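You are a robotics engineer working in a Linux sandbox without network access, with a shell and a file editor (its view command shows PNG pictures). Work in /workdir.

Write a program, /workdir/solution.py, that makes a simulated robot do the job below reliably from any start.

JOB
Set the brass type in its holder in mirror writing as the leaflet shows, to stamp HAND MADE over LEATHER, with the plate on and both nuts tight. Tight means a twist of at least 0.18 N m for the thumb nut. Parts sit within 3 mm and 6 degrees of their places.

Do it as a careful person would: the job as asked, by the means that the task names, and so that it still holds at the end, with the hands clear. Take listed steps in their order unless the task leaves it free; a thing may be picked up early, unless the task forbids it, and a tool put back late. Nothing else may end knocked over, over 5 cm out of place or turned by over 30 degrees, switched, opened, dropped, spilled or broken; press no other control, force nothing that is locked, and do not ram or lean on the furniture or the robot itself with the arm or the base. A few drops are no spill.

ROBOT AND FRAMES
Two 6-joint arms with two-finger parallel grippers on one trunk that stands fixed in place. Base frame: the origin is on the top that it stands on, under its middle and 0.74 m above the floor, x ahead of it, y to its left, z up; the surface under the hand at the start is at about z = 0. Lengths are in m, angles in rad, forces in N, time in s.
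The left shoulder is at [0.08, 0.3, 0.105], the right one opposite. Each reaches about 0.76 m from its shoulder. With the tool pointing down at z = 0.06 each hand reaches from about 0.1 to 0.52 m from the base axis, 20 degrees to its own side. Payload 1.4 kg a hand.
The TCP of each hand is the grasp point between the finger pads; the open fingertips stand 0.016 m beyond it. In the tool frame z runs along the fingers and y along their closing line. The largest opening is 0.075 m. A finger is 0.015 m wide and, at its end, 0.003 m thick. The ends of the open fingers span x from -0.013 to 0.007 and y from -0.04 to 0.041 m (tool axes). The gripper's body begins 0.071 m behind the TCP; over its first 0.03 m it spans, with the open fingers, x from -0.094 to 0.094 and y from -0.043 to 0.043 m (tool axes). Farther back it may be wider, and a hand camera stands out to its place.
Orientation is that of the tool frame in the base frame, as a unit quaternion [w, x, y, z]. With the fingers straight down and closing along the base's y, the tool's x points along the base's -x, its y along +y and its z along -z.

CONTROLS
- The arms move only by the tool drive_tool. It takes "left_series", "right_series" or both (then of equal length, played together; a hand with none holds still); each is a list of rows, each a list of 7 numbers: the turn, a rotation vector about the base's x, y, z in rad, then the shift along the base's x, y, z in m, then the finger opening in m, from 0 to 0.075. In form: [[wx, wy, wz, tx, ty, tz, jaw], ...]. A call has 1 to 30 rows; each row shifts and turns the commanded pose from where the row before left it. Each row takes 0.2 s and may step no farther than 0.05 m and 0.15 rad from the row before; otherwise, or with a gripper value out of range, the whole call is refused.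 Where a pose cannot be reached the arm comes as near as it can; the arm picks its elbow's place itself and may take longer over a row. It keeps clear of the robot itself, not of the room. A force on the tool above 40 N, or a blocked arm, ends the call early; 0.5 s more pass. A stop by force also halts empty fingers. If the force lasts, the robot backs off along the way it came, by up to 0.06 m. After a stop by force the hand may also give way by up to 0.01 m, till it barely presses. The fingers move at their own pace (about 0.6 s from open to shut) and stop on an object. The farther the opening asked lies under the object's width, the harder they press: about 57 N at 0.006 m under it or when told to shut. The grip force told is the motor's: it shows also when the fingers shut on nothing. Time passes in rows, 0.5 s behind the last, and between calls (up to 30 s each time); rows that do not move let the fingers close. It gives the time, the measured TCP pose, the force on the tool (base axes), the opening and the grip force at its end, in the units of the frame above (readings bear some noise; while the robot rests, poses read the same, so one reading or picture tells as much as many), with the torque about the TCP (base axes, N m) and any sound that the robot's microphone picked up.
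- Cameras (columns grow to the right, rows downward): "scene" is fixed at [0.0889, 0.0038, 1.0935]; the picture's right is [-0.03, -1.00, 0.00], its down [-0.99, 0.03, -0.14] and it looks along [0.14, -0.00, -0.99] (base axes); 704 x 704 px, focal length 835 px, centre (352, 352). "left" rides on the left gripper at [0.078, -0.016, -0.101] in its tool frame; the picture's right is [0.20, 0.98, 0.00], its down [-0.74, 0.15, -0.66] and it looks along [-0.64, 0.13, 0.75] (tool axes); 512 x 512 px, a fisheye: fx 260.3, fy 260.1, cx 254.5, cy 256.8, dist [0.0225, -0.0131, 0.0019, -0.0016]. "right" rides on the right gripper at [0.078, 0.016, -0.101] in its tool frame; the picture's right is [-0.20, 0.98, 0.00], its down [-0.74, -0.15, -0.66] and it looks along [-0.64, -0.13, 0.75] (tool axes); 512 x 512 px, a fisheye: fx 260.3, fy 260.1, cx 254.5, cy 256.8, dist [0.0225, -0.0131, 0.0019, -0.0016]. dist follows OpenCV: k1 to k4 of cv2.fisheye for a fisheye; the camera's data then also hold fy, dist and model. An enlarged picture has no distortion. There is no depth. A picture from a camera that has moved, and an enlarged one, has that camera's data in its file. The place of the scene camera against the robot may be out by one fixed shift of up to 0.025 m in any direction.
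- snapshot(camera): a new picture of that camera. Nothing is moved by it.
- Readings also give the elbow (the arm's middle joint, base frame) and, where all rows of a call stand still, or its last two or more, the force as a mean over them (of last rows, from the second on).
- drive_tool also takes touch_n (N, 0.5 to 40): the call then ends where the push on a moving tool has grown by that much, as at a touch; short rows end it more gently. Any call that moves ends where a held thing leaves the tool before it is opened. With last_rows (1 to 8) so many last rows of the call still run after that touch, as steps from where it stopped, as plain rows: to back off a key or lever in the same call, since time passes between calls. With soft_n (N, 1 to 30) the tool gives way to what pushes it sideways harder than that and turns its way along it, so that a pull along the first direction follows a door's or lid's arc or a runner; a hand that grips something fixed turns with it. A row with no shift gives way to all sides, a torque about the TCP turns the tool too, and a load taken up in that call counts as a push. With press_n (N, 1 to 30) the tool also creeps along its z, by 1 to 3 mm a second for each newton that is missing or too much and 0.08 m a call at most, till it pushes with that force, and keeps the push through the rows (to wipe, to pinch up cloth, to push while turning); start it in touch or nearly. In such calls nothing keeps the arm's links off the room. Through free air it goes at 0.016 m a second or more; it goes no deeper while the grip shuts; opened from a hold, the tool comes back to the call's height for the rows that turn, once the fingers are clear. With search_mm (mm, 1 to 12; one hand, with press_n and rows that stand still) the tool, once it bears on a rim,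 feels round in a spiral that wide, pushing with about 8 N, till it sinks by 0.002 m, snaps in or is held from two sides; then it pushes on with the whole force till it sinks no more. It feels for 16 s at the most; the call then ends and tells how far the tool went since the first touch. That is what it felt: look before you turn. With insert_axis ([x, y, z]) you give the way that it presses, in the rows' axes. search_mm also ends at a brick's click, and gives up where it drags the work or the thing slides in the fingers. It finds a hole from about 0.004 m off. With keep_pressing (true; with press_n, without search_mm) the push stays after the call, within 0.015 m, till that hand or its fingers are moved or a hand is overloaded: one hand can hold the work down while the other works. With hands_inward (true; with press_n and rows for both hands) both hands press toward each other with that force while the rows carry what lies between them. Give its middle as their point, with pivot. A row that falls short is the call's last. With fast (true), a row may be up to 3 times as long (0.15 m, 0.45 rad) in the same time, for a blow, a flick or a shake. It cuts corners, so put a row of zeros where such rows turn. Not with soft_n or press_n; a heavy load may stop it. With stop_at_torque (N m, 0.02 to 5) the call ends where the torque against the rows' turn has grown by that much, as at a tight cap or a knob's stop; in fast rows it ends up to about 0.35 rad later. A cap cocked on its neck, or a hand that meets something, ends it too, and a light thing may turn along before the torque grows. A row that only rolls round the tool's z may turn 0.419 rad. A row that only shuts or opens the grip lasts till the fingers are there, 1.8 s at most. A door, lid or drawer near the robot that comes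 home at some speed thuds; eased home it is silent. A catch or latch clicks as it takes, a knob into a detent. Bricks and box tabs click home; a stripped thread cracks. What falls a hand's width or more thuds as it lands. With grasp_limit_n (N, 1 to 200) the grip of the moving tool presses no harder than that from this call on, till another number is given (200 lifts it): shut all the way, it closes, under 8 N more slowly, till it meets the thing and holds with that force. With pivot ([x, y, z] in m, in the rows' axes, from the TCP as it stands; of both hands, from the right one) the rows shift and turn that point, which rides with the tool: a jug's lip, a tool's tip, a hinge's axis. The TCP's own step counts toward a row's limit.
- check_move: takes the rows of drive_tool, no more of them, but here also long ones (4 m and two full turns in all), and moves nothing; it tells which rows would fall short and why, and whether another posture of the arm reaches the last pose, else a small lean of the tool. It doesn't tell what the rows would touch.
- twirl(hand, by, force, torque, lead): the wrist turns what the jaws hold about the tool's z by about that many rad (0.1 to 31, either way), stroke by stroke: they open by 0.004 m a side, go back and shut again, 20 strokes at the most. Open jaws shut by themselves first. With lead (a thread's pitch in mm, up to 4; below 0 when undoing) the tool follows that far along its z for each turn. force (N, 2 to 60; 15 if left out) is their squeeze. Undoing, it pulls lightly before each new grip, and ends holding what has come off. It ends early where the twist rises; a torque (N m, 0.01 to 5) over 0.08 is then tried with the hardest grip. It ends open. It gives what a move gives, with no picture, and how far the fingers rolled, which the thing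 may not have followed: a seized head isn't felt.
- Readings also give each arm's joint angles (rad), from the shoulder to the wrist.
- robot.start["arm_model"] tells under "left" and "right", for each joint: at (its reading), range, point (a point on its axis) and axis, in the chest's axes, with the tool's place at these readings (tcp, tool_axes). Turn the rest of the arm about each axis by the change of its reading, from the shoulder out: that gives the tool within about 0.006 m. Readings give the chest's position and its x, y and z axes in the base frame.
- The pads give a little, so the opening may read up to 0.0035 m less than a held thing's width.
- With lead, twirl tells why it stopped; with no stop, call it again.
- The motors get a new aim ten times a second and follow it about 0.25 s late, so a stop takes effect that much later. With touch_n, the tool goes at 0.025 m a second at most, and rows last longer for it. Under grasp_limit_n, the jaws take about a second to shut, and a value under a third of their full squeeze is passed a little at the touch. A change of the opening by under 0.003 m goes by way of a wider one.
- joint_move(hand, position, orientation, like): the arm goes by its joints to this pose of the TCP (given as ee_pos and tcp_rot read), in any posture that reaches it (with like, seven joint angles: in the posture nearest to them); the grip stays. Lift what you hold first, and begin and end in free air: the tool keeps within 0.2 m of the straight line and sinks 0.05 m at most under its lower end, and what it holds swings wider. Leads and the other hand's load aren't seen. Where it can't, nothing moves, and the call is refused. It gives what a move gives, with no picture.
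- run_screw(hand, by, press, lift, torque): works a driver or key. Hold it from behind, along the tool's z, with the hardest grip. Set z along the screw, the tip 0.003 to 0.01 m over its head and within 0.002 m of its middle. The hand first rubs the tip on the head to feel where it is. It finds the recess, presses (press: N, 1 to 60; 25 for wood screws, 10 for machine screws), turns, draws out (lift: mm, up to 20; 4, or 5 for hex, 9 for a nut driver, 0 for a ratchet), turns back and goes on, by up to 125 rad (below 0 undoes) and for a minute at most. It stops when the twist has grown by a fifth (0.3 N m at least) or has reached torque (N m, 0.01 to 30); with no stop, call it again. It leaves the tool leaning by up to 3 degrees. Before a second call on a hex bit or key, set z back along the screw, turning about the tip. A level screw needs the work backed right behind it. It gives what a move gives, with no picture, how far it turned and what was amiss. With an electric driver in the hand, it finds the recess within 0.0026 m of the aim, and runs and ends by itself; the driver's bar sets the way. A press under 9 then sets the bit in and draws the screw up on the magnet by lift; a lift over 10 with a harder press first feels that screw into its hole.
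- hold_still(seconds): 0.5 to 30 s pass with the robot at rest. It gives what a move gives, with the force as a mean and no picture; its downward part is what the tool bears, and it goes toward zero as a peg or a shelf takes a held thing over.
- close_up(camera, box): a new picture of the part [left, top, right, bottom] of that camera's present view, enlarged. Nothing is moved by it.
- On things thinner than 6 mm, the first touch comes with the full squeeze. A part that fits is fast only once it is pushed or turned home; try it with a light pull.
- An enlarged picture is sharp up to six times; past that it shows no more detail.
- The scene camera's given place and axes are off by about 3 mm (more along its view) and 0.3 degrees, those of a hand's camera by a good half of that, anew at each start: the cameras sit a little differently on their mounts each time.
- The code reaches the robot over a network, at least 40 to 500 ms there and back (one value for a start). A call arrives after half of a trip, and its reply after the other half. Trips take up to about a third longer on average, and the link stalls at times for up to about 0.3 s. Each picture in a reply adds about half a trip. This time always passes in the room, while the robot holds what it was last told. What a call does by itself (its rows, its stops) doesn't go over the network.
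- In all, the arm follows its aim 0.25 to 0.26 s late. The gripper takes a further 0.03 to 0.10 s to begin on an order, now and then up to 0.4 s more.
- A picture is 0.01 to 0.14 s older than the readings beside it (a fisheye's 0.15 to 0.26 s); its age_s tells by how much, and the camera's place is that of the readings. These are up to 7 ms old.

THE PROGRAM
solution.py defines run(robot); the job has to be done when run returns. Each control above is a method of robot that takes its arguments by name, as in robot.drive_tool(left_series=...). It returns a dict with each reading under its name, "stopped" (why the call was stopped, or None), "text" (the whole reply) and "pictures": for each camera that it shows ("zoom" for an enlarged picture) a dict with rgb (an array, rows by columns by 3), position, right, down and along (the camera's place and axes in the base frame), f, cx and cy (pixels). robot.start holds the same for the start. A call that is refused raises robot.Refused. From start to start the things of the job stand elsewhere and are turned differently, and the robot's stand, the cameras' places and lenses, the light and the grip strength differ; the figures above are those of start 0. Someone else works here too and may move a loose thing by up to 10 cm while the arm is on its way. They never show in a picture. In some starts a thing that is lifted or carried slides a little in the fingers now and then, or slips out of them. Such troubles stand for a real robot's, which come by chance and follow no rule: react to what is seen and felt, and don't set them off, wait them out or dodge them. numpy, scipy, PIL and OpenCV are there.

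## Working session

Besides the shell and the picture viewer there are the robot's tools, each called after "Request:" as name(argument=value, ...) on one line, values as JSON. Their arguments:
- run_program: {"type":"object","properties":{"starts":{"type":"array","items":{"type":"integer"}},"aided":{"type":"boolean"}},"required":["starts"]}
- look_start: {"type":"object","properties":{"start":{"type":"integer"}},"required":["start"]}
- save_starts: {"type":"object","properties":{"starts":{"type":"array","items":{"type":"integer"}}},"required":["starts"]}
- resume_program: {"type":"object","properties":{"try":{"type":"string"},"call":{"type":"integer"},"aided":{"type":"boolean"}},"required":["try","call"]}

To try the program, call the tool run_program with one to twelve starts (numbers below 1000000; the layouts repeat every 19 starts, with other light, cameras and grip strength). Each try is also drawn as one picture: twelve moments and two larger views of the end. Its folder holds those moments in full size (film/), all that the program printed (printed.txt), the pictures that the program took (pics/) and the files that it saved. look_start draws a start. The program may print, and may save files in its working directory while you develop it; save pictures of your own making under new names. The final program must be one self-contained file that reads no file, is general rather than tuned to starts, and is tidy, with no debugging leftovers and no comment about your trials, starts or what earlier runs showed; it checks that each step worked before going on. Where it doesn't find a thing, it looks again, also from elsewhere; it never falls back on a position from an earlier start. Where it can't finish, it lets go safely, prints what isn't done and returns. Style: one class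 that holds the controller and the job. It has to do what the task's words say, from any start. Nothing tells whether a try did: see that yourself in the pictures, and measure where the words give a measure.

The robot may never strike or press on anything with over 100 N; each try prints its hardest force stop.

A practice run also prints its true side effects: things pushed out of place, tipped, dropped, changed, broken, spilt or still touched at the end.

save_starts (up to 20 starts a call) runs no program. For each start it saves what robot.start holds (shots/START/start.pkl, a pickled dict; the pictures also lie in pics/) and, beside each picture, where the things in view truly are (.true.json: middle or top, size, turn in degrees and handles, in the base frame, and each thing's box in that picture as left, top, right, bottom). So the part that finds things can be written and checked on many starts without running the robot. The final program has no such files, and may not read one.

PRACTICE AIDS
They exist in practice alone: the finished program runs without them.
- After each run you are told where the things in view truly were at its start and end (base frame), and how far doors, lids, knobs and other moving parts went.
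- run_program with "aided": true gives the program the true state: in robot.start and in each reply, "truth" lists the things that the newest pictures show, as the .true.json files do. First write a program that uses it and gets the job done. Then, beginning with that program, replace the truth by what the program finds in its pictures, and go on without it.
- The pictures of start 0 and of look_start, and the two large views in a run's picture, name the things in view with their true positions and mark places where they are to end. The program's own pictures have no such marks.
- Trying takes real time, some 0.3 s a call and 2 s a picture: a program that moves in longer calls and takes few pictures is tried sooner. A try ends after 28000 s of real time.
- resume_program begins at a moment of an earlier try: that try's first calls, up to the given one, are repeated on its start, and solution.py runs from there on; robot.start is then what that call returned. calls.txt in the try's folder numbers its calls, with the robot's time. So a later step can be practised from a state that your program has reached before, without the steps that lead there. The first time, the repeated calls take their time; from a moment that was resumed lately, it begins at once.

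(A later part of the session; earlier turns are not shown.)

```bash
cd /workdir; cat src/h_look.py src/i_plan.py
```

```text
    # ------------------------------------------------------------ looking

    def picture(self, name, lens, points=None, rim=0):
        """A camera's whole view, or the part of it round the points, short of its rim, enlarged."""
        if points is None:
            return view_of(self.robot.snapshot(camera=name)["pictures"][name])
        uv = pixels(lens, points).clip(rim, lens.size - rim)
        half = max(np.ptp(uv, axis=0).max() / 2, lens.size[0] / 12 + 1)
        middle = ((uv.max(0) + uv.min(0)) / 2).clip(rim + half, lens.size - rim - half)
        corners = [int(b) for b in (*(middle - half), *(middle + half))]
        return view_of(self.robot.close_up(camera=name, box=corners)["pictures"]["zoom"])

    def look(self, arm, points=None):
        """A picture from the hand, with the fingers as all that blocks it."""
        view = self.picture(arm.name, changed(arm.lens, pose=true_camera(arm, arm.q)), points, rim=70)
        arm.q = joint_angles(arm.side, view.read @ inv(arm.mount))
        view.pose, view.tool = true_camera(arm, arm.q), true_tool(arm, arm.q)
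        view.blockers = finger_solids(view.tool, arm.held.width if arm.held else arm.width)
        return view

    def among(self, view, middle, half, without=None):
        """The view with whatever stands between the camera and the place round middle as blockers."""
        probes = middle + box_corners(*[np.linspace(-half, half, 5)] * 3)
        solids = placed(np.eye(4), self.solids(without), -0.0005)
        near = [s for s in solids if hidden(placed(np.eye(4), [s], half / 4), probes, view.pose[:3, 3]).any()]
        return changed(view, blockers=view.blockers + placed(np.eye(4), near, -0.001))

    def dressed_holder(self):
        """The holder's edges, with those of what has been put on it."""
        lines = [apply(PIECE_SEATS[pocket], loop(o, PIECE_FACE)) for pocket in self.filled for o in OUTLINES[POCKETS[pocket]]]
        lines += [apply(PLATE_SEAT, loop(o, 0)) for o in PLATE_OUTLINES if self.plate_on]
        solids = [s for pocket in self.filled for s in placed(PIECE_SEATS[pocket], PIECES[None].solids, 0.0012)]
        solids += placed(PLATE_SEAT, PLATE.solids) * self.plate_on
        solids += [s for stud in self.nuts_on for s in placed(NUT_SEATS[stud], [NUT_KIND.box], 0.002)]
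        return with_edges(HOLDER, lines, 0.003, solids)

    def orient_holder(self, sightings):
        """Turns the empty holder's pose round if the gap shows in the other row."""
        votes = sum(way * refine([view], MIDDLE_POCKET, T @ half, spread(1e-4, 0.01), 0).share
                    for view, T in sightings for way, half in ((1, np.eye(4)), (-1, HALF_TURN)))
        note("holder votes %.2f of %d" % (votes, len(sightings)))
        if votes < 0 and not self.filled:
            self.holder = self.holder @ HALF_TURN

    def scene_views(self):
        """The scene camera's whole view and enlarged tiles of the table; the first time, finds the fixed things."""
        whole = self.picture("scene", None)
        whole.pose = self.scene_shift @ whole.read
        first = self.leaflet is None
        if first:
            fit = find_slab(whole)
            if fit.share < 0.5:
                raise Trouble("the slab is not found")
            self.slab = fit.pose
        tiles, half = [], np.array([0.15, 0.12])
        for middle in box_corners((-0.19, 0.09), np.linspace(-0.44, 0.44, 5), (0,))[:, :2] + self.slab[:2, 3]:
            corners = box_corners(*zip(middle - half - 0.015, middle + half + 0.015), (0, 0.03))
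            if in_view(whole, pixels(whole, box_corners(*np.linspace(middle - half, middle + half, 5).T, (0,)))).any():
                tiles.append(changed(self.picture("scene", whole, corners), low=middle - half, high=middle + half))
        if first:
            slab = refine(tiles, SLAB, self.slab, spread(0.01, (0.2, 0.2, 2)), 0.002).pose
            self.scene_shift = shift(z=SLAB_TOP - slab[2, 3]) @ self.scene_shift
            self.slab = levelled(pose(slab[:3, :3], (*slab[:2, 3], SLAB_TOP)))
        for view in [whole, *tiles]:
            view.pose = self.scene_shift @ view.read
        if first:
            fit = find_leaflet(whole, self.slab)
            if fit.share < 0.5:
                raise Trouble("the leaflet is not found")
            self.leaflet = fit.pose
        for view in [whole, *tiles]:
            view.blockers = placed(self.leaflet, LEAFLET.solids, 0.002) + placed(self.slab, SLAB.solids, -0.002) \
                + self.stands()[:-1] + [s for arm in self.arms for s in arm_solids(arm)]
        return whole, tiles

    def find_holder(self, whole, tiles):
        shape, fits = self.dressed_holder(), []
        for fit in find_long_part(whole, tiles, shape, self.slab, 0.027, 360 if self.filled else 180):
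            T = bedded(whole, self.slab, fit.pose)
            fits.append(changed(refine(fit.views, shape, T, spread((0.01, 0.01, 0.003), (0.7, 0.7, 2)), 0.0015),
                                views=fit.views))
        fit = best_of(fits)
        note("holder", [round(f.share, 2) for f in fits])
        if fit.share < 0.5:
            raise Trouble("the holder is not found")
        before, self.holder = self.holder, bedded(whole, self.slab, fit.pose)
        if before is not None and apart(before, self.holder) < 0.01 and before[:3, 0] @ self.holder[:3, 0] < -0.99:
            self.holder = self.holder @ HALF_TURN
        elif before is None or apart(before, self.holder) >= 0.01:
            self.orient_holder([(view, fit.pose) for view in fit.views])

    def find_plate(self, whole, tiles):
        fit = best_of(fit for fit in find_long_part(whole, tiles, PLATE, self.slab, 0.027, 180)
                      if blueness(whole, fit.pose) > 0.12)
        note("plate", round(fit.share, 2))
        if fit.share < 0.55:
            return None
        T, on_bars = fit.pose, angle(fit.pose[:3, 2], UP) < 0.04 and abs(fit.pose[2, 3] - 0.025) < 0.007
        T = levelled(pose(T[:3, :3], along_ray(whole, T[:3, 3], 0.027))) if on_bars else T
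        return Record(kind=PLATE_KIND, pose=T, letter=None, on_bars=on_bars)

    def survey(self):
        """Looks the whole table over."""
        self.park()
        whole, tiles = self.scene_views()
        self.find_holder(whole, tiles)
        self.plate = self.plate if self.plate_on else self.find_plate(whole, tiles)
        for view in tiles:
            view.blockers += placed(self.holder, HOLDER.solids[:1] + self.mounted(), 0.001)
        self.parts = small_parts(tiles, self.slab)
        note("survey", self.missing(), [(p.letter or p.kind.name, p.pose[:3, 3].round(3).tolist()) for p in self.parts])
        for arm in self.arms:
            if not arm.calibrated:
                self.calibrate(arm)
        if self.missing():
            self.sweep(tiles)

    def missing(self):
        """How many of the pieces, the nuts and the plate are not accounted for."""
        loose = [part.kind.name for part in self.parts]
        return max(0, PIECES_IN_ALL - len(self.filled) - loose.count("piece")) + (self.plate is None) \
            + max(0, len(STUDS) - len(self.nuts_on) - loose.count("nut"))

    def viewpoints(self, arm, point, margin):
        """Joint readings at which the hand's camera looks down on the point, the steepest first."""
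        room, found = self.obstacles(arm), []
        for lean, heading, roll in itertools.product((0.15, 0.45, 0.75), *[np.arange(8) * np.pi / 4] * 2):
            R = rz(heading) @ ry(lean) @ DOWN @ rz(roll)
            q = readings_for(arm, pose(R, point + R @ (0.035, 0, -0.14)))
            if leeway(q) > 0.15 and self.clearance(arm, q, WIDE_OPEN, room) > margin:
                eye = true_camera(arm, q)[:3, 3]
                if (steep := unit(eye - point)[2]) > 0.6 and not hidden(self.solids(), point[None] + 0.02 * UP, eye)[0]:
                    found.append((steep, q))
        return [q for _, q in sorted(found, key=lambda f: -f[0])]

    def calibrate(self, arm):
        """Finds how far the arm truly is from its readings, from views of the holder and the plate."""
        tilt = 0.1 if self.holder[2, 2] > 0.9999 else 0.5
        marks = [Record(shape=self.dressed_holder(), pose=self.holder, cov=spread((0.001, 0.001, 0.0005), (tilt, tilt, 0.2)))]
        if self.plate and self.plate.on_bars and not self.plate_on:
            marks.append(Record(shape=PLATE, pose=self.plate.pose, cov=spread((0.0015, 0.0015, 0.0007), 0.25)))
        places = [apply(mark.pose, (x, 0, 0)) for mark in marks for x in (0, -0.08, 0.08)]
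        options = [q for place in places for q in self.viewpoints(arm, place, 0.045)]
        views, sightings, agree = [], [], []

        def sighted(view, *doubt):
            found = []
            for k, mark in enumerate(marks):
                view.pose = true_camera(arm, view.q)
                fit = find_near(view, mark.shape, mark.pose, *doubt)
                note("cal", arm.name, k, "share %.2f" % fit.share, getattr(fit, "count", 0), (twist_of(inv(mark.pose) @ fit.pose) * MMDEG).round(1) if fit.share else "")
                if fit.share > 0.65 and fit.count > 150:
                    found.append((view.q, k, changed(fit, pose=inv(view.pose) @ fit.pose, view=view)))
            return found

        self.park(but=arm)
        while options and len(views) < 12 and len({id(q) for (q, _, _), good in zip(sightings, agree) if good}) < 6:
            self.travel(arm, max(options, key=lambda q: min(np.linalg.norm((q - view.q) * (2, 2, 2, 1, 1, 0.7))
                                                            for view in views)) if views else options[0], WIDE_OPEN)
            views.append(changed(self.look(arm), q=arm.q))
            views[-1].blockers += placed(self.leaflet, LEAFLET.solids) + self.stands()[:-1]
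            shot("cal", views[-1], [])
            sightings += sighted(views[-1], *((0.018, 3.5, 200) if sum(agree) < 6 else (0.008, 2, 80)))
            agree = solve_arm(arm, marks, sightings)
        sightings = [sighting for view in views for sighting in sighted(view, 0.003, 0.7, 10)]
        agree = solve_arm(arm, marks, sightings)
        note("calibrated", np.array(agree, int), (arm.error * 1000).round(0))
        if len({id(q) for (q, _, _), good in zip(sightings, agree) if good}) < 4:
            arm.error, arm.from_world = np.zeros_like(arm.error), np.eye(4)
            raise Trouble(f"the {arm.name} arm is not calibrated")
        self.orient_holder([(fit.view, fit.view.pose @ fit.pose) for _, k, fit in sightings if k == 0])
        arm.calibrated = True

    def sweep(self, views):
        """Looks with the hands' cameras at the places that these views do not show, till nothing is missing."""
        cells = apply(self.slab, box_corners(np.arange(-0.5, 0.51, 0.025), np.arange(-0.3, 0.23, 0.025), (0,)))
        cells[:, 2] = floor_under(self.slab, cells) + 0.008
        cells = cells[(distance(self.solids(), cells) > 0.005) & (cells[:, 0] > 0.0)]

        def unseen(view, points):
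            inside = ((points[:, :2] > view.low) & (points[:, :2] < view.high)).all(1)
            clear = [in_sight(view, points + d) for d in box_corners((-0.01, 0.01), (-0.01, 0.01), (0.004,))]
            return points[~(inside & np.all(clear, axis=0))]

        for view in views:
            cells = unseen(view, cells)
        for _ in range(40):
            if not len(cells) or not self.missing():
                break
            likely = np.exp(-np.maximum(beyond(self.slab, SLAB_HALF, cells) - 0.05, 0) / 0.03)
            near = np.linalg.norm(cells[:, None] - cells, axis=2) < 0.07
            current = next((arm.side for arm in self.arms if not arm.parked), 0)
            k = np.argmax(near @ likely * np.where(cells[:, 1] * current < 0, 0.4, 1))
            arm = self.arms[0 if cells[k, 1] > 0 else 1]
            options, middle, before = self.viewpoints(arm, cells[k], 0.025), cells[k], len(cells)
            if options:
                self.park(but=arm)
                self.travel(arm, options[0], WIDE_OPEN)
                view = self.look(arm, middle + at_height(ring(0.095), 0.01))
                view = changed(self.among(view, middle, 0.1), low=middle[:2] - 0.09, high=middle[:2] + 0.09)
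                found = [part for part in small_parts([view], self.slab)
                         if all(apart(part.pose, known.pose) > 0.016 for known in self.parts)]
                self.parts += found
                note("sweep", middle.round(3), len(cells), [(p.letter or p.kind.name, p.pose[:3, 3].round(3).tolist()) for p in found])
                shot("sweep", view, [(p.kind.shape, p.pose) for p in found])
                cells = unseen(view, cells)
            cells = cells[np.linalg.norm(cells - middle, axis=1) > 0.03]

    def relocate(self, arm, part):
        """Finds a loose part anew from close by."""
        kind, before = part.kind, part.pose
        if kind is PLATE_KIND:
            fit = find_near(view := self.look(arm), PLATE, before, 0.006, 1.5, 40)
            fit.score, fit.letter = fit.share, None
        else:
            middle = before[:3, 3]
            view = self.among(self.look(arm, middle + box_corners(*[(-0.024, 0.024)] * 3)), middle, 0.03, part)
            fit = part_at(view, kind, middle, floors_at(view, self.slab, middle, 0.014), 0.016, FROM_HAND)
        note("relocate", part.letter, getattr(fit, "letter", 0), "score %.2f" % fit.score, (twist_of(inv(before) @ fit.pose) * MMDEG).round(1) if fit.score > 0 else "")
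        shot("rel", view, [(PIECES[fit.letter] if kind is PIECE_KIND else kind.shape, fit.pose)] if fit.score > 0 else [])
        if fit.score < 0.55:
            raise Trouble(f"a {kind.name} is not where it was")
        part.pose = fit.pose
        if kind is PLATE_KIND:
            return
        if part.letter and not fit.letter and angle(before[:3, 2], fit.pose[:3, 2]) < 0.5:
            part.pose = fit.pose @ (HALF_TURN if before[:3, 1] @ fit.pose[:3, 1] < 0 else np.eye(4))
        else:
            part.letter = fit.letter
        lowest = apply(part.pose, kind.corners)[:, 2].min()
        above = lowest - min((0.0, SLAB_TOP), key=lambda floor: abs(lowest - floor))
        part.pose = pose(part.pose[:3, :3], along_ray(view, part.pose[:3, 3], part.pose[2, 3] - above))
        note("above %.1f" % (above * 1000), "moved", ((part.pose - before)[:3, 3] * 1000).round(1))

    def fit_held(self, arm, view):
        """Measures how the part sits in the fingers, unless it still shows where it was measured."""
        held, kind = arm.held, arm.held.part.kind
        shape, upright, pad = shape_of(held.part), pose(DOWN), shift(*DOWN @ PAD)
        near, T = in_frame(view, upright @ inv(view.tool)), upright @ held.pose
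        if held.share:
            fit = refine([near], shape, T, spread(0.00008, 0.2), 0)
            note("same %.2f of %.2f" % (fit.share, held.share), (twist_of(inv(T) @ fit.pose) * MMDEG).round(2))
            if fit.share > held.share - 0.13:
                return
        cell, doubt = max(0.0004, pixel_size(near, T[:3, 3])), sighted_spread(near, T, 0.003, 0.0002, 0.3)
        fit = best_of(refine([near], shape, B, doubt, 0.0008, T) for _, B in [(0, T), *search(near, shape, [T], 0.004, cell, 1)])
        note("held near %.2f" % fit.share)
        if fit.share < 0.82:
            poses = [shift(z=dz) @ pad @ pose(ry(a)) @ inv(pad) @ T for dz in (0, -0.003, 0.003, -0.007)
                     for a in np.radians(np.arange(-45, 46, 3 if kind is PLATE_KIND else 5))]
            slid = best_of(refine([near], shape, B, upright_spread(B, (0.003, 0.002, 0.003), (1, 4, 1)), 0.0012)
                           for _, B in search(near, shape, poses, 0.012, cell, 8))
            fit = slid if slid.share > fit.share + 0.06 else fit
        note("held share %.2f n %d" % (fit.share, fit.count), (twist_of(inv(held.pose) @ inv(upright) @ fit.pose) * MMDEG).round(2), "y %.2f" % (1000 * fit.pose[1, 3]))
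        if fit.share < 0.5:
            shot("heldbad", view, [(shape, view.tool @ held.pose)])
            raise Trouble(f"the {kind.name} is not seen in the fingers")
        held.pose, held.share = inv(upright) @ fit.pose, fit.share

    def inspect(self, arm):
        """Looks at the part that has been picked up, and reads its letter where the face shows."""
        held, part = arm.held, arm.held.part
        T = true_tool(arm, arm.q) @ held.pose
        view = self.look(arm, None if part.kind is PLATE_KIND else T[:3, 3] + box_corners(*[(-0.02, 0.02)] * 3))
        self.fit_held(arm, view)
        T = view.tool @ held.pose
        shot("held", view, [(shape_of(part), T)])
        if part.kind is PIECE_KIND and T[:3, 2] @ unit(view.pose[:3, 3] - T[:3, 3]) > 0.35:
            likeness, letter, turned = read_letter(view, T)[0]
            note("held letter", part.letter, letter, "%.2f" % likeness)
            if likeness > 0.75 and abs(turned[:3, 0] @ T[:3, 0]) > 0.9:
                part.letter, held.pose = letter, inv(view.tool) @ turned

    def fit_holder(self, view):
        fit = find_near(view, self.dressed_holder(), self.holder, 0.003, 0.7, 8)
        note("holder share %.2f" % fit.share, getattr(fit, "count", 0), (twist_of(inv(self.holder) @ fit.pose) * MMDEG).round(2) if fit.share else "")
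        if fit.share < 0.5:
            shot("holderbad", view, [(self.dressed_holder(), self.holder)])
            raise Trouble("the holder is not where it was")
        self.holder = fit.pose

    def sight(self, arm, seat):
        """Measures the held part and the holder in one picture; gives the part's pose over its seat."""
        held, part = arm.held, arm.held.part
        middle = (true_tool(arm, arm.q) @ held.pose)[:3, 3]
        points = np.r_[middle + box_corners(*[(-0.016, 0.016)] * 3),
                       apply(self.holder, seat[:3, 3] * (1, 1, 0) + at_height(ring(0.042), 0))]
        view = self.look(arm, None if part.kind is PLATE_KIND else points)
        self.fit_held(arm, view if part.kind is PLATE_KIND else self.among(view, middle, 0.02, part))
        T = view.tool @ held.pose
        self.fit_holder(changed(view, blockers=view.blockers + placed(T, part.kind.shape.solids, 0.0007)))
        shot("sight", view, [(shape_of(part), T), (self.dressed_holder(), self.holder)])
        return inv(self.holder @ seat) @ T

    # ------------------------------------------------------------ planning

    def seats(self, part):
        """The free seats on the holder that the part may take, as (place, pose)."""
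        if part.kind is PLATE_KIND:
            return [(None, PLATE_SEAT), (None, PLATE_SEAT @ HALF_TURN)]
        if part.kind is NUT_KIND:
            return [(stud, seat @ pose(R)) for stud, seat in NUT_SEATS.items() if stud not in self.nuts_on
                    for R in headings(np.eye(3), 360, 30)]
        turns = [np.eye(4)] + [HALF_TURN] * (part.letter in SAME_HALF_TURNED)
        free = [pocket for pocket, letter in POCKETS.items() if pocket not in self.filled and part.letter in (letter, None)]
        return [(pocket, PIECE_SEATS[pocket] @ T) for pocket in free[:3] for T in turns]

    def stages(self, part):
        """The ways of putting the part down, at the freest spot of each zone of the table."""
        kind = part.kind
        local = box_corners(np.arange(-0.32, 0.321, 0.01), np.arange(-0.23, 0.1, 0.01), (0,))
        cells = apply(self.slab, local)
        cells[:, 2] = floor_under(self.slab, cells)
        things = [s for s in self.solids(part) if distance([s], apply(self.slab, (0, 0, -0.006))) > 0]
        room = stacked(things + placed(self.slab, BARS))
        free = np.minimum(gaps(room, cells + 0.011 * UP), abs(beyond(self.slab, SLAB_HALF, cells)) + 0.012)
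        worth = np.minimum(free, 0.06) - 0.05 * np.linalg.norm(cells - self.holder[:3, 3], axis=1)
        worth += self.unrest * 0.02 * self.random.random(len(cells))
        zones = (local[:, 0] + 0.325) // 0.13 * 2 + (local[:, 1] > -SLAB_HALF[1])
        best = [np.argmax(np.where(zones == zone, worth, -1)) for zone in np.unique(zones)]
        radius = np.linalg.norm(kind.corners[:, :2], axis=1).max()
        return [Record(pose=resting(kind.corners, R, cells[k], cells[k, 2]), rest=rest, floor=cells[k, 2],
                       cost=0.5 * np.linalg.norm(cells[k] - part.pose[:3, 3]) + 0.01 / min(free[k], 0.06))
                for k in best if free[k] > radius + 0.02
                for rest, base in enumerate(kind.rests[:3]) for R in headings(base, 360, 30)]

    def strain(self, arm, T, opening, room):
        """How near to its limits and to obstacles the arm comes on its way down to T; infinite if too near."""
        low = readings_for(arm, T)
        if leeway(low) < 0.07 or leeway(high := readings_for(arm, shift(z=HOVER) @ T)) < 0.07:
            return np.inf
        gap = np.inf
        for q in (low, 0.7 * low + 0.3 * high, high):
            if (gap := min(gap, self.clearance(arm, q, opening, room))) < 0.0005:
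                return np.inf
        return 0.04 / min(leeway(low), leeway(high)) + 0.0006 / gap + self.unrest * self.random.random()

    def best_target(self, task, arm, grip, moves):
        """The cheapest place for a part in this grip: its seat, or a stage from which fewer moves seat it."""
        best, kind = Record(cost=np.inf), task.part.kind
        if moves == 1:
            for place, seat in self.seats(task.part):
                R = seat[:3, :3] @ grip.pose[:3, :3]
                if abs(R[2, 1]) < 0.2 and kind.leans[0] < math.atan2(-R[2, 0], -R[2, 2]) < kind.leans[1]:
                    T = self.holder @ shift(z=kind.release) @ seat @ grip.pose
                    cost = max(self.strain(arm, T, grip.width + more, task.room) for more in (-0.002, 0.008))
                    best = Record(cost=cost, place=place, seat=seat) if cost < best.cost else best
            return best
        for stage in task.stages:
            known = task.costs.get(key := (id(stage), moves - 1), moves - 2)
            if stage.rest and moves == 2 or 1 + stage.cost + known >= best.cost:
                continue
            for T in settings_down(kind, stage, grip.pose):
                cost = 1 + stage.cost + 2 * angle(T[:3, 2], stage.pose[:3, 2]) ** 2
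                if cost + known < best.cost:
                    cost += self.strain(arm, T @ grip.pose, grip.width + GAP, task.room)
                if cost + known < best.cost:
                    if key not in task.costs:
                        task.costs[key] = known = self.best_grip(task, stage.pose, kind.grips[stage.rest], moves - 1).cost
                    best = Record(cost=cost + known, stage=stage, pose=T, seat=None) if cost + known < best.cost else best
        return best

    def best_grip(self, task, T, grips, moves, from_here=False):
        """The cheapest grip on the part at the pose T from which that many moves seat it."""
        best = Record(cost=np.inf)
        for grip, arm in itertools.product(sorted(grips, key=lambda grip: grip.cost), self.arms):
            key, cost = (id(grip.plain), arm.name, moves), grip.cost
            if cost + task.costs.get(key, moves - 1) >= best.cost:
                continue
            if from_here:
                cost += 0.4 * arm.parked + 0.06 * abs(readings_for(arm, T @ grip.approach) - arm.q).sum()
            cost += self.strain(arm, T @ grip.approach, grip.opening, task.room)
            if cost + moves - 1 < best.cost:
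                if key not in task.costs:
                    task.costs[key] = self.best_target(task, arm, grip.plain, moves).cost
                if cost + task.costs[key] < best.cost:
                    best = Record(cost=cost + task.costs[key], part=task.part, arm=arm, grip=grip, moves=moves)
        return best

    def task_for(self, part, moves):
        return Record(part=part, room=self.obstacles(without=part), costs={}, stages=self.stages(part) if moves > 1 else [])

    def plan(self, parts):
        """The part that takes the fewest moves, with the arm and the grip for the first of them; or None."""
        for cramped, moves in itertools.product((False, True), (1, 2, 3, 4)):
            best = Record(cost=np.inf)
            for part in sorted(parts, key=lambda part: min(apart(part.pose, true_tool(arm, arm.q)) + arm.parked
                                                           for arm in self.arms)):
                grips = grips_on(part.kind, part.pose[:3, :3])
                grips = cramped_grips(grips, part.pose[2, :3]) if cramped else grips
                best = min(best, self.best_grip(self.task_for(part, moves), part.pose, grips, moves, True),
                           key=lambda plan: plan.cost)
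                if moves > 1 and best.cost < np.inf:
                    break
            if best.cost < np.inf:
                return best
        return None

    def target_for(self, arm, first=1):
        """Where the held part goes next."""
        held = arm.held
        grip = Record(pose=inv(held.pose), width=held.width)
        for moves in range(first, 5):
            best = self.best_target(self.task_for(held.part, moves), arm, grip, moves)
            if best.cost < np.inf:
                return best
        return None
```

```bash
cd /workdir; cat src/j_job.py dev/notes.py dev/nuts.py dev/pieces.py tools/build.sh tools/lib.py tools/ed.py tools/state.py tools/p1.py
```

```text
    # ------------------------------------------------------------ handling

    def take(self, plan):
        """Picks the planned part up; gives the arm, or None if a closer look tells against it."""
        part = plan.part
        for _ in range(4):
            arm = plan.arm
            self.park(but=arm)
            note("take", part.letter or part.kind.name, arm.name, "moves", plan.moves, "cost %.2f" % plan.cost, part.pose[:3, 3].round(3), "tool", tool_note(part.pose @ plan.grip.approach))
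            self.hover(arm, part.pose @ plan.grip.approach, plan.grip.opening)
            self.relocate(arm, part)
            if not self.seats(part) or (plan := self.plan([part])) is None:
                return None
            T = part.pose @ plan.grip.approach
            way = twist_of(inv(true_tool(arm, arm.q)) @ shift(z=LOOKOUT) @ T)
            if plan.arm is arm and np.linalg.norm(way[:3]) < 0.02 and np.linalg.norm(way[3:]) < 0.3:
                break
        else:
            raise Trouble(f"no grip on a {part.kind.name} is settled on")
        arm.aim, arm.jaw = arm.q, plan.grip.opening
        self.come_down(arm, T)
        off = twist_of(inv(true_tool(arm, arm.q)) @ T)
        note("down off", (twist_of(inv(T) @ true_tool(arm, arm.q)) * MMDEG).round(1))
        if np.linalg.norm(off[:3]) > 0.0045:
            raise Trouble(f"the fingers did not get round a {part.kind.name}")
        self.grip(arm, 0.0)
        note("width %.1f of %.1f" % (arm.width * 1000, plan.grip.width * 1000))
        if not -0.005 < arm.width - plan.grip.width < 0.0045:
            self.grip(arm, plan.grip.opening)
            raise Trouble(f"the grip missed a {part.kind.name}")
        arm.held = Record(part=part, pose=twist(off * (1, 0, 1, 0, 1, 0)) @ inv(plan.grip.pose), width=plan.grip.width, share=0.0)
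        self.lift(arm, HOVER)
        self.inspect(arm)
        return arm

    def let_go(self, arm, opening):
        """Opens the fingers by that much and lifts the hand clear."""
        opening, arm.held = min(arm.held.width + opening, WIDE_OPEN), None
        self.grip(arm, opening)
        self.lift(arm, LOOKOUT + 0.005)

    def put_down(self, arm, target):
        """Stands the held part on the table and finds it again there."""
        part, T = arm.held.part, target.pose @ inv(arm.held.pose)
        note("stage", target.stage.rest, target.pose[:3, 3].round(3), "tip %.0f" % np.degrees(angle(target.pose[:3, 2], target.stage.pose[:3, 2])), tool_note(T))
        self.hover(arm, T)
        self.inspect(arm)
        T = target.pose @ inv(arm.held.pose)
        self.come_down(arm, T, 0.004)
        if apart(true_tool(arm, arm.q), T) > 0.009:
            raise Trouble("something is in the way where a part was to stand")
        self.move(arm, shift(z=-0.002) @ T, step=0.003)
        note("set down at", (twist_of(inv(T) @ true_tool(arm, arm.q)) * MMDEG).round(1))
        part.pose = target.stage.pose
        self.let_go(arm, GAP)
        self.relocate(arm, part)

    def ease_in(self, arm, seat):
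        """Dips one corner of the held piece into its pocket, slides it up to the walls there and rights it."""
        room, grip = self.obstacles(arm), arm.held.pose

        def readings(T):
            return readings_for(arm, self.holder @ T @ inv(grip))

        def freedom(corner):
            q = readings(eased(seat, corner, 0, 0, 0.007, 1))
            return min(self.clearance(arm, q, arm.width, room), 0.04 * leeway(q))

        corners = sorted(itertools.product((1, -1), repeat=2), key=freedom, reverse=True)
        corners = [corner for corner in corners if freedom(corner) > -0.001] or corners[:1]
        self.hover(arm, self.holder @ seat @ inv(grip))
        misjudged = np.eye(4)
        for attempt in range(5):
            self.sight(arm, seat)
            arm.aim, grip = arm.q, misjudged @ arm.held.pose
            self.come_down(arm, self.holder @ seat @ inv(grip), POCKET_DEPTH + 0.004)
            over = inv(self.holder @ seat) @ true_tool(arm, arm.q) @ grip
            note("over", (twist_of(over) * MMDEG).round(1), corners[attempt % len(corners)], "%.4f" % freedom(corners[attempt % len(corners)]))
            if over[2, 3] < POCKET_DEPTH + 0.0075:
                arm.aim = (arm.aim + arm.q) / 2
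                self.follow(arm, [readings(eased(seat, corners[attempt % len(corners)], *step)) for step in EASING])
                T = true_tool(arm, arm.q) @ grip
                over = inv(self.holder @ seat) @ T
                note("eased", (twist_of(over) * MMDEG).round(1))
                if over[2, 3] < PIECE_KIND.inside and abs(over[:2, 3]).max() < 0.0035:
                    return
                shot("blocked", self.look(arm, T[:3, 3] + box_corners(*[(-0.025, 0.025)] * 3)), [(shape_of(arm.held.part), T), (self.dressed_holder(), self.holder)])
                if abs(high := over[2, 3] - POCKET_DEPTH + 0.0005) < 0.004:     # it stands on the rim, which gives its distance
                    eye = changed(arm.lens, pose=true_camera(arm, arm.q))
                    T = pose(T[:3, :3], along_ray(eye, T[:3, 3], T[2, 3] - high))
                    misjudged = inv(true_tool(arm, arm.q)) @ T @ inv(arm.held.pose)
            self.lift(arm, LOOKOUT - (inv(self.holder @ seat) @ true_tool(arm, arm.aim) @ grip)[2, 3], 0.008)
        raise Trouble("a piece does not go into its pocket")

    def lower_on(self, arm, seat):
        """Lowers the held plate or nut over the studs, steering by the hand's camera."""
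        kind = arm.held.part.kind
        feet = kind.corners[kind.corners[:, 2] < kind.corners[:, 2].min() + 1e-4]

        def seated():
            return self.holder @ seat @ inv(arm.held.pose)

        self.hover(arm, seated())
        self.sight(arm, seat)
        arm.aim, pushes = arm.q, 0
        for attempt in range(14):
            aside = np.r_[np.zeros((2, 2)), ring(0.0012, 6)[[0, 3, 1, 4, 2, 5]]][pushes % 8]
            self.come_down(arm, self.holder @ shift(*aside) @ inv(self.holder) @ seated(), kind.entry + 0.003)
            over = self.sight(arm, seat)
            miss = abs(apply(seat @ over, feet) - apply(seat, feet) - (*aside, 0))[:, :2].max()
            note("over", (twist_of(over) * MMDEG).round(2), "miss %.2f" % (miss * 1000))
            arm.aim = (arm.aim + arm.q) / 2
            if miss > 0.001 + 0.0001 * attempt:
                continue
            self.move(arm, shift(*self.holder[:3, 2] * (kind.release - over[2, 3])) @ true_tool(arm, arm.aim), step=0.003)
            over, pushes = self.sight(arm, seat), pushes + 1
            note("pushed", (twist_of(over) * MMDEG).round(2))
            if over[2, 3] < kind.inside and abs(over[:2, 3]).max() < 0.002:
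                return
        raise Trouble(f"a {kind.name} does not go on")

    def set_piece(self, arm, target):
        part = arm.held.part
        self.ease_in(arm, target.seat)
        self.let_go(arm, 0.008)
        self.parts = [other for other in self.parts if other is not part]
        self.filled.add(target.place)
        if not self.is_seated(arm, target.place):
            self.filled.remove(target.place)
            raise Trouble("a piece is not home in its pocket")

    def is_seated(self, arm, pocket):
        """Whether the hand's camera shows the right piece home in this pocket."""
        seat = PIECE_SEATS[pocket]
        view = self.look(arm, apply(self.holder @ seat, at_height(ring(0.045), 0)))
        self.fit_holder(view)
        T = self.holder @ seat
        others = [s for other in self.filled - {pocket} for s in placed(PIECE_SEATS[other], PIECES[None].solids)]
        view.blockers += placed(self.holder, others + HOLDER.solids)
        fit = refine([view], PIECES[POCKETS[pocket]], T, spread((0.002, 0.002, 0.0001), 1), 0.001)
        off = twist_of(inv(T) @ fit.pose)
        likeness, letter, _ = read_letter(view, fit.pose)[0]
        note("seated", POCKETS[pocket], "share %.2f" % fit.share, (off * MMDEG).round(2), letter, "%.2f" % likeness)
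        shot("seated", view, [(PIECES[POCKETS[pocket]], fit.pose)])
        return fit.share > 0.55 and abs(off[:3]).max() < 0.0018 and np.linalg.norm(off[3:]) < 0.08

    def set_plate(self, arm, target):
        self.lower_on(arm, target.seat)
        self.let_go(arm, 0.012)
        self.plate_on = True

    def set_nut(self, arm, target):
        part = arm.held.part
        self.lower_on(arm, target.seat)
        for _ in range(4):
            reply = self.take_readings(self.robot.twirl(hand=arm.name, by=20.0, force=15, torque=0.3, lead=1.0))
            note("twirl", said(reply), reply[arm.name + "_torque"], arm.width, (twist_of(inv(self.holder @ NUT_SEATS[target.place]) @ true_tool(arm, arm.q)) * MMDEG).round(1))
            shot("twirl", self.look(arm, apply(self.holder @ target.seat, at_height(ring(0.03), 0))), [])
            arm.aim, arm.jaw = arm.q, arm.width
        self.let_go(arm, GAP)
        self.parts = [other for other in self.parts if other is not part]
        self.nuts_on[target.place] = True

    # ------------------------------------------------------------ the job

    def wanted(self):
        """The parts that may be handled next: the type first, then the plate, then the nuts."""
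        if len(self.filled) < len(POCKETS):
            pieces = [part for part in self.parts if part.kind is PIECE_KIND and self.seats(part)]
            read = [part for part in pieces if part.letter]
            return read if len(read) >= len(POCKETS) - len(self.filled) else pieces
        if not self.plate_on:
            return [self.plate] if self.plate else []
        return [part for part in self.parts if part.kind is NUT_KIND]

    def undone(self):
        """What is still to do, in words."""
        empty = [letter for pocket, letter in POCKETS.items() if pocket not in self.filled]
        loose = len(STUDS) - sum(self.nuts_on.values())
        return [f"set the type {' '.join(empty)}"] * bool(empty) + ["put the plate on"] * (not self.plate_on) \
            + [f"tighten {loose} of the nuts"] * bool(loose)

    def step(self):
        """Moves one part: into its seat, or to where it can be gripped for that."""
        if (plan := self.plan(self.wanted())) is None:
            raise Trouble("no part that is needed is found within reach")
        if (arm := self.take(plan)) is None:
            return
        part = arm.held.part
        unread = part.kind is PIECE_KIND and part.letter is None
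        if (target := self.target_for(arm, 1 + unread)) is None:
            raise Trouble(f"there is no place for a {part.kind.name} as it is held")
        if target.seat is None:
            self.put_down(arm, target)
        else:
            note("seat", target.place, tool_note(self.holder @ target.seat @ inv(arm.held.pose)))
            {"piece": self.set_piece, "plate": self.set_plate, "nut": self.set_nut}[part.kind.name](arm, target)
            self.unrest = 0.0

    def recover(self):
        """Brings the hands up and empty after a step has failed."""
        for arm in self.arms:
            if arm.parked:
                continue
            arm.aim = arm.q
            if true_tool(arm, arm.q)[2, 3] < 0.07:
                self.move(arm, shift(z=0.035) @ true_tool(arm, arm.q))
            if arm.held and (target := self.target_for(arm, 2)):
                self.put_down(arm, target)

    def run(self):
        self.swing_aside()
        surveyed, failures = False, 0
        for _ in range(150):
            try:
                if not surveyed:
                    self.recover()
                    self.survey()
                    surveyed = True
                if not self.undone():
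                    break
                self.step()
            except Trouble as trouble:
                note("TROUBLE", trouble)
                surveyed, failures, self.unrest = False, failures + 1, self.unrest + 0.3
                if failures > MOST_FAILURES:
                    break
        self.park()
        print("Not done: " + "; ".join(self.undone()) if self.undone() else "The type is set and clamped.")


def run(robot):
    TypeSetter(robot).run()


# ---- dev only
import time, os, pickle, traceback
MMDEG=np.array([1e3]*3+[180/np.pi]*3)
DEV=Record(t=0,n=0,t0=time.time(),robot=None,keep=set(),truth=None)
np.set_printoptions(suppress=True,linewidth=200)
def note(*a):
    with open('log.txt','a') as f: print('%d %.0f/%.0f'%(DEV.n,DEV.t,time.time()-DEV.t0),*a,file=f)
def tool_note(T): return 'pitch %.0f side %.0f head %.0f'%(np.degrees(math.atan2(-T[2,0],-T[2,2])),np.degrees(math.asin(T[2,1])),np.degrees(math.atan2(T[1,0],T[0,0])))
def shot(name,view,items):
    im=cv2.resize(np.ascontiguousarray(view.rgb[:,:,::-1]),None,fx=1.5,fy=1.5,interpolation=cv2.INTER_CUBIC)
    for (shape,T),col in zip(items,itertools.cycle([(0,0,255),(0,255,0)])):
        P=seen_edges(view,shape,T)[0]
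        for p in (pixels(view,apply(T,P))+.5)*1.5-.5 if len(P) else (): cv2.circle(im,tuple(np.round(p*8).astype(int)),9,col,-1,cv2.LINE_AA,3)
    cv2.imwrite('s%04d_%s.jpg'%(DEV.n,name),im,[1,85])
    if name in DEV.keep or name.endswith('bad'): pickle.dump(({k:v for k,v in vars(view).items() if k!='smooth'},[T for _,T in items]),open('v%04d_%s.pkl'%(DEV.n,name),'wb'))
class Spy:
    def __init__(s,r): s.r=r; s.start=r.start; s.Refused=r.Refused
    def __getattr__(s,k):
        def f(**kw):
            r=getattr(s.r,k)(**kw); DEV.n+=1; DEV.t=r.get('time_s',DEV.t); DEV.last=r
            with open('raw.pkl','ab') as fh: pickle.dump((DEV.n,k,kw,{a:b for a,b in r.items() if a not in('pictures','truth')}),fh)
            return r
        return f
def run(robot):
    if 'BLOB' in globals():
        job=TypeSetter.__new__(TypeSetter); job.robot=Spy(robot); job.arms=[Record(held=None),Record(held=None)]; job.random=np.random.default_rng(0); restore(job,BLOB)
    else: job=TypeSetter(Spy(robot))
    try: main(job)
    except Exception: note(traceback.format_exc()); print('CRASH',traceback.format_exc()[-600:])
def main(job): job.run()
def said(r): return ' | '.join(l for l in r['text'].split('\n') if not l.startswith(('left_','right_','time_s','chest')))[:500]
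KINDS={k.name:k for k in (PIECE_KIND,NUT_KIND,PLATE_KIND)}
def pack(p): return p and {**{k:v for k,v in vars(p).items() if k!='view'},'kind':p.kind.name}
def unpack(d): return d and Record(**{**d,'kind':KINDS[d['kind']]})
def dump(job):
    d={k:v for k,v in vars(job).items() if k not in('robot','arms','parts','plate','random')}
    d.update(parts=[pack(p) for p in job.parts],plate=pack(job.plate),arms=[{**vars(a),'held':None,'lens':changed(a.lens,rgb=None,smooth=None)} for a in job.arms],n=DEV.n)
    pickle.dump(d,open('state%04d.pkl'%DEV.n,'wb'))
def restore(job,blob):
    import base64
    d=pickle.loads(base64.b64decode(blob)); DEV.n=d.pop('n')
    for a,x in zip(job.arms,d.pop('arms')): vars(a).update(x)
    vars(job).update(d); job.parts=[unpack(p) for p in d['parts']]; job.plate=unpack(d['plate'])
_step=TypeSetter.step
def step(self): dump(self); _step(self)
TypeSetter.step=step
DEV.keep={'sight','held','rel','twirl'}
def main(job):
    TypeSetter.wanted=lambda s:[p for p in s.parts if p.kind is NUT_KIND] if s.plate_on else [s.plate]
    for _ in range(5):
        if len(job.nuts_on)==2: break
        job.step()
    job.park()
DEV.keep={'sight','seated','held','rel','blocked'}
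def main(job):
    if 'BLOB' not in globals(): job.swing_aside(); job.survey()
    for _ in range(40):
        if len(job.filled)==17: break
        job.step()
    dump(job)
#!/bin/sh
# build.sh [dev files...]: dev build;  build.sh final: the clean program
cd /workdir
if [ "$1" = final ]; then cat src/head.py src/[a-z]_*.py | grep -vE '^\s*(note|shot)\(' > solution.py
else cat src/head.py src/[a-z]_*.py dev/notes.py "$@" > solution.py; fi
python3 -c "import ast;ast.parse(open('/workdir/solution.py').read())" && wc -l solution.py
import os; os.environ['OMP_NUM_THREADS']='1'; os.environ['OPENBLAS_NUM_THREADS']='1'
import glob, sys, pickle, json, time
sys.path.insert(0,'/workdir/tools')
from mont import mont
from u import load
_src=''.join(open(_f).read() for _f in ['/workdir/src/head.py']+sorted(glob.glob('/workdir/src/[a-z]_*.py')))
_f='/tmp/cat_src.py'; open(_f,'w').write(_src); exec(compile(_src,_f,'exec'))
def quatR(q): return Rotation.from_quat([q[1],q[2],q[3],q[0]]).as_matrix()
def draw(view,shape,T,size=400,pad=1.3,im=None,col=(0,255,0)):
    P,_,_=seen_edges(view,shape,T); P=P if len(P) else shape.points; uv=pixels(view,apply(T,P)); ok=in_view(view,uv)
    if ok.any(): uv=uv[ok]
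    c=(uv.min(0)+uv.max(0))/2; h=max((uv.max(0)-uv.min(0)).max()/2*pad,10); s=size/(2*h)
    M=np.array([[s,0,size/2-s*c[0]],[0,s,size/2-s*c[1]]]); im=cv2.warpAffine(np.ascontiguousarray(view.rgb[:,:,::-1]),M,(size,size),flags=cv2.INTER_CUBIC)
    im=(255*(im/255.)**0.75).astype(np.uint8)
    for p in uv@M[:,:2].T+M[:,2]: cv2.circle(im,tuple(np.round(p*8).astype(int)),7,(0,0,255),-1,cv2.LINE_AA,3)
    return im
def label(im,t): cv2.putText(im,str(t),(3,im.shape[0]-6),0,.45,(0,255,255),1); return im
def closed(o,z): return at_height(np.r_[o,o[:1]],z)

np.set_printoptions(precision=4,suppress=True,linewidth=170)
def scenes(): return dict(sorted({int(f.split('start')[1].split('/')[0]):f for f in glob.glob('/workdir/runs/00[78]_start*/log.pkl')}.items()))
MMDEG=np.array([1e3]*3+[180/np.pi]*3); VERB=[0]
def note(*a):
    if VERB[0]: print(*a,flush=True)
def shot(*a): pass
def tool_note(T): return 'pitch %.0f side %.0f head %.0f'%(np.degrees(math.atan2(-T[2,0],-T[2,2])),np.degrees(math.asin(T[2,1])),np.degrees(math.atan2(T[1,0],T[0,0])))
def loadv(f):
    d,Ts=pickle.load(open(f,'rb')); v=Record(**d); v.smooth=cv2.GaussianBlur(v.rgb.astype(np.float32),(0,0),0.7); return v,Ts
def crop(v,p,half,size,items=(),gamma=.55):
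    """camera-fixed crop round world point p; half in m"""
    c=pixels(v,np.array([p]))[0]; s=size/(2*half/pixel_size(v,p)); M=np.array([[s,0,size/2-s*c[0]],[0,s,size/2-s*c[1]]])
    im=cv2.warpAffine(np.ascontiguousarray(v.rgb[:,:,::-1]),M,(size,size),flags=cv2.INTER_CUBIC); im=(255*(im/255.)**gamma).astype(np.uint8)
    for (shape,T),col in zip(items,[(0,0,255),(0,255,0)]*9):
        P,_,ex=seen_edges(v,shape,T)
        for q,e in zip(pixels(v,apply(T,P))@M[:,:2].T+M[:,2],ex): cv2.circle(im,tuple(np.round(q*8).astype(int)),8,col if e==1 else (255,255,0),-1,cv2.LINE_AA,3)
    return im
import os; os.chdir('/workdir')
def sub(f,*pairs):
    s=open(f).read()
    for a,b in zip(pairs[::2],pairs[1::2]):
        assert a in s,(f,a); s=s.replace(a,b)
    open(f,'w').write(s)
def between(f,a,b,new):
    s=open(f).read(); i=s.index(a); j=s.index(b,i) if b else len(s); open(f,'w').write(s[:i]+new+s[j:])
exec(open('/workdir/tools/lib.py').read())
import base64
f=sys.argv[1]; d=pickle.load(open(f,'rb'))
if 'lens' not in d['arms'][0]:
    st=pickle.load(open('/workdir/shots/%s/start.pkl'%f.split('start')[1].split('/')[0],'rb'))
    for a in d['arms']: a['lens']=changed(view_of(st['pictures'][a['name']]),rgb=None,smooth=None)
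open('/workdir/dev/state.py','w').write("BLOB=%r\n"%base64.b64encode(pickle.dumps(d)).decode())
import sys; sys.path.insert(0,'/workdir/tools')
from lib import *
class Fake:
    def __init__(s,L): s.start=L['start']; s.L=L
    def snapshot(s,camera): return s.L['snap']
    def close_up(s,camera,box):
        c=np.array([box[0]+box[2],box[1]+box[3]])/2; v=view_of(s.L['snap']['pictures']['scene'])
        def mid(t): 
            w=view_of(t[2]); return (w.size/2-w.centre)/w.focal*v.focal+v.centre
        return {'pictures':{'zoom':min(s.L['tiles'],key=lambda t:np.linalg.norm(mid(t)-c))[2]}}
for s,fn in scenes().items():
    if str(s) not in sys.argv[1:]: continue
    L=pickle.load(open(fn,'rb')); job=TypeSetter(Fake(L)); job.take_readings(L['park'])
    for a in job.arms: a.parked=a.calibrated=True
    job.sweep=lambda v:None
    job.survey()
    pickle.dump(dict(slab=job.slab,leaflet=job.leaflet,holder=job.holder,plate=job.plate.pose,parts=[(p.kind.name,p.pose,p.letter) for p in job.parts]),open(f'/tmp/lay{s}.pkl','wb')); print(s,job.missing(),np.degrees(math.atan2(job.holder[1,0],job.holder[0,0])).round(),flush=True)
```

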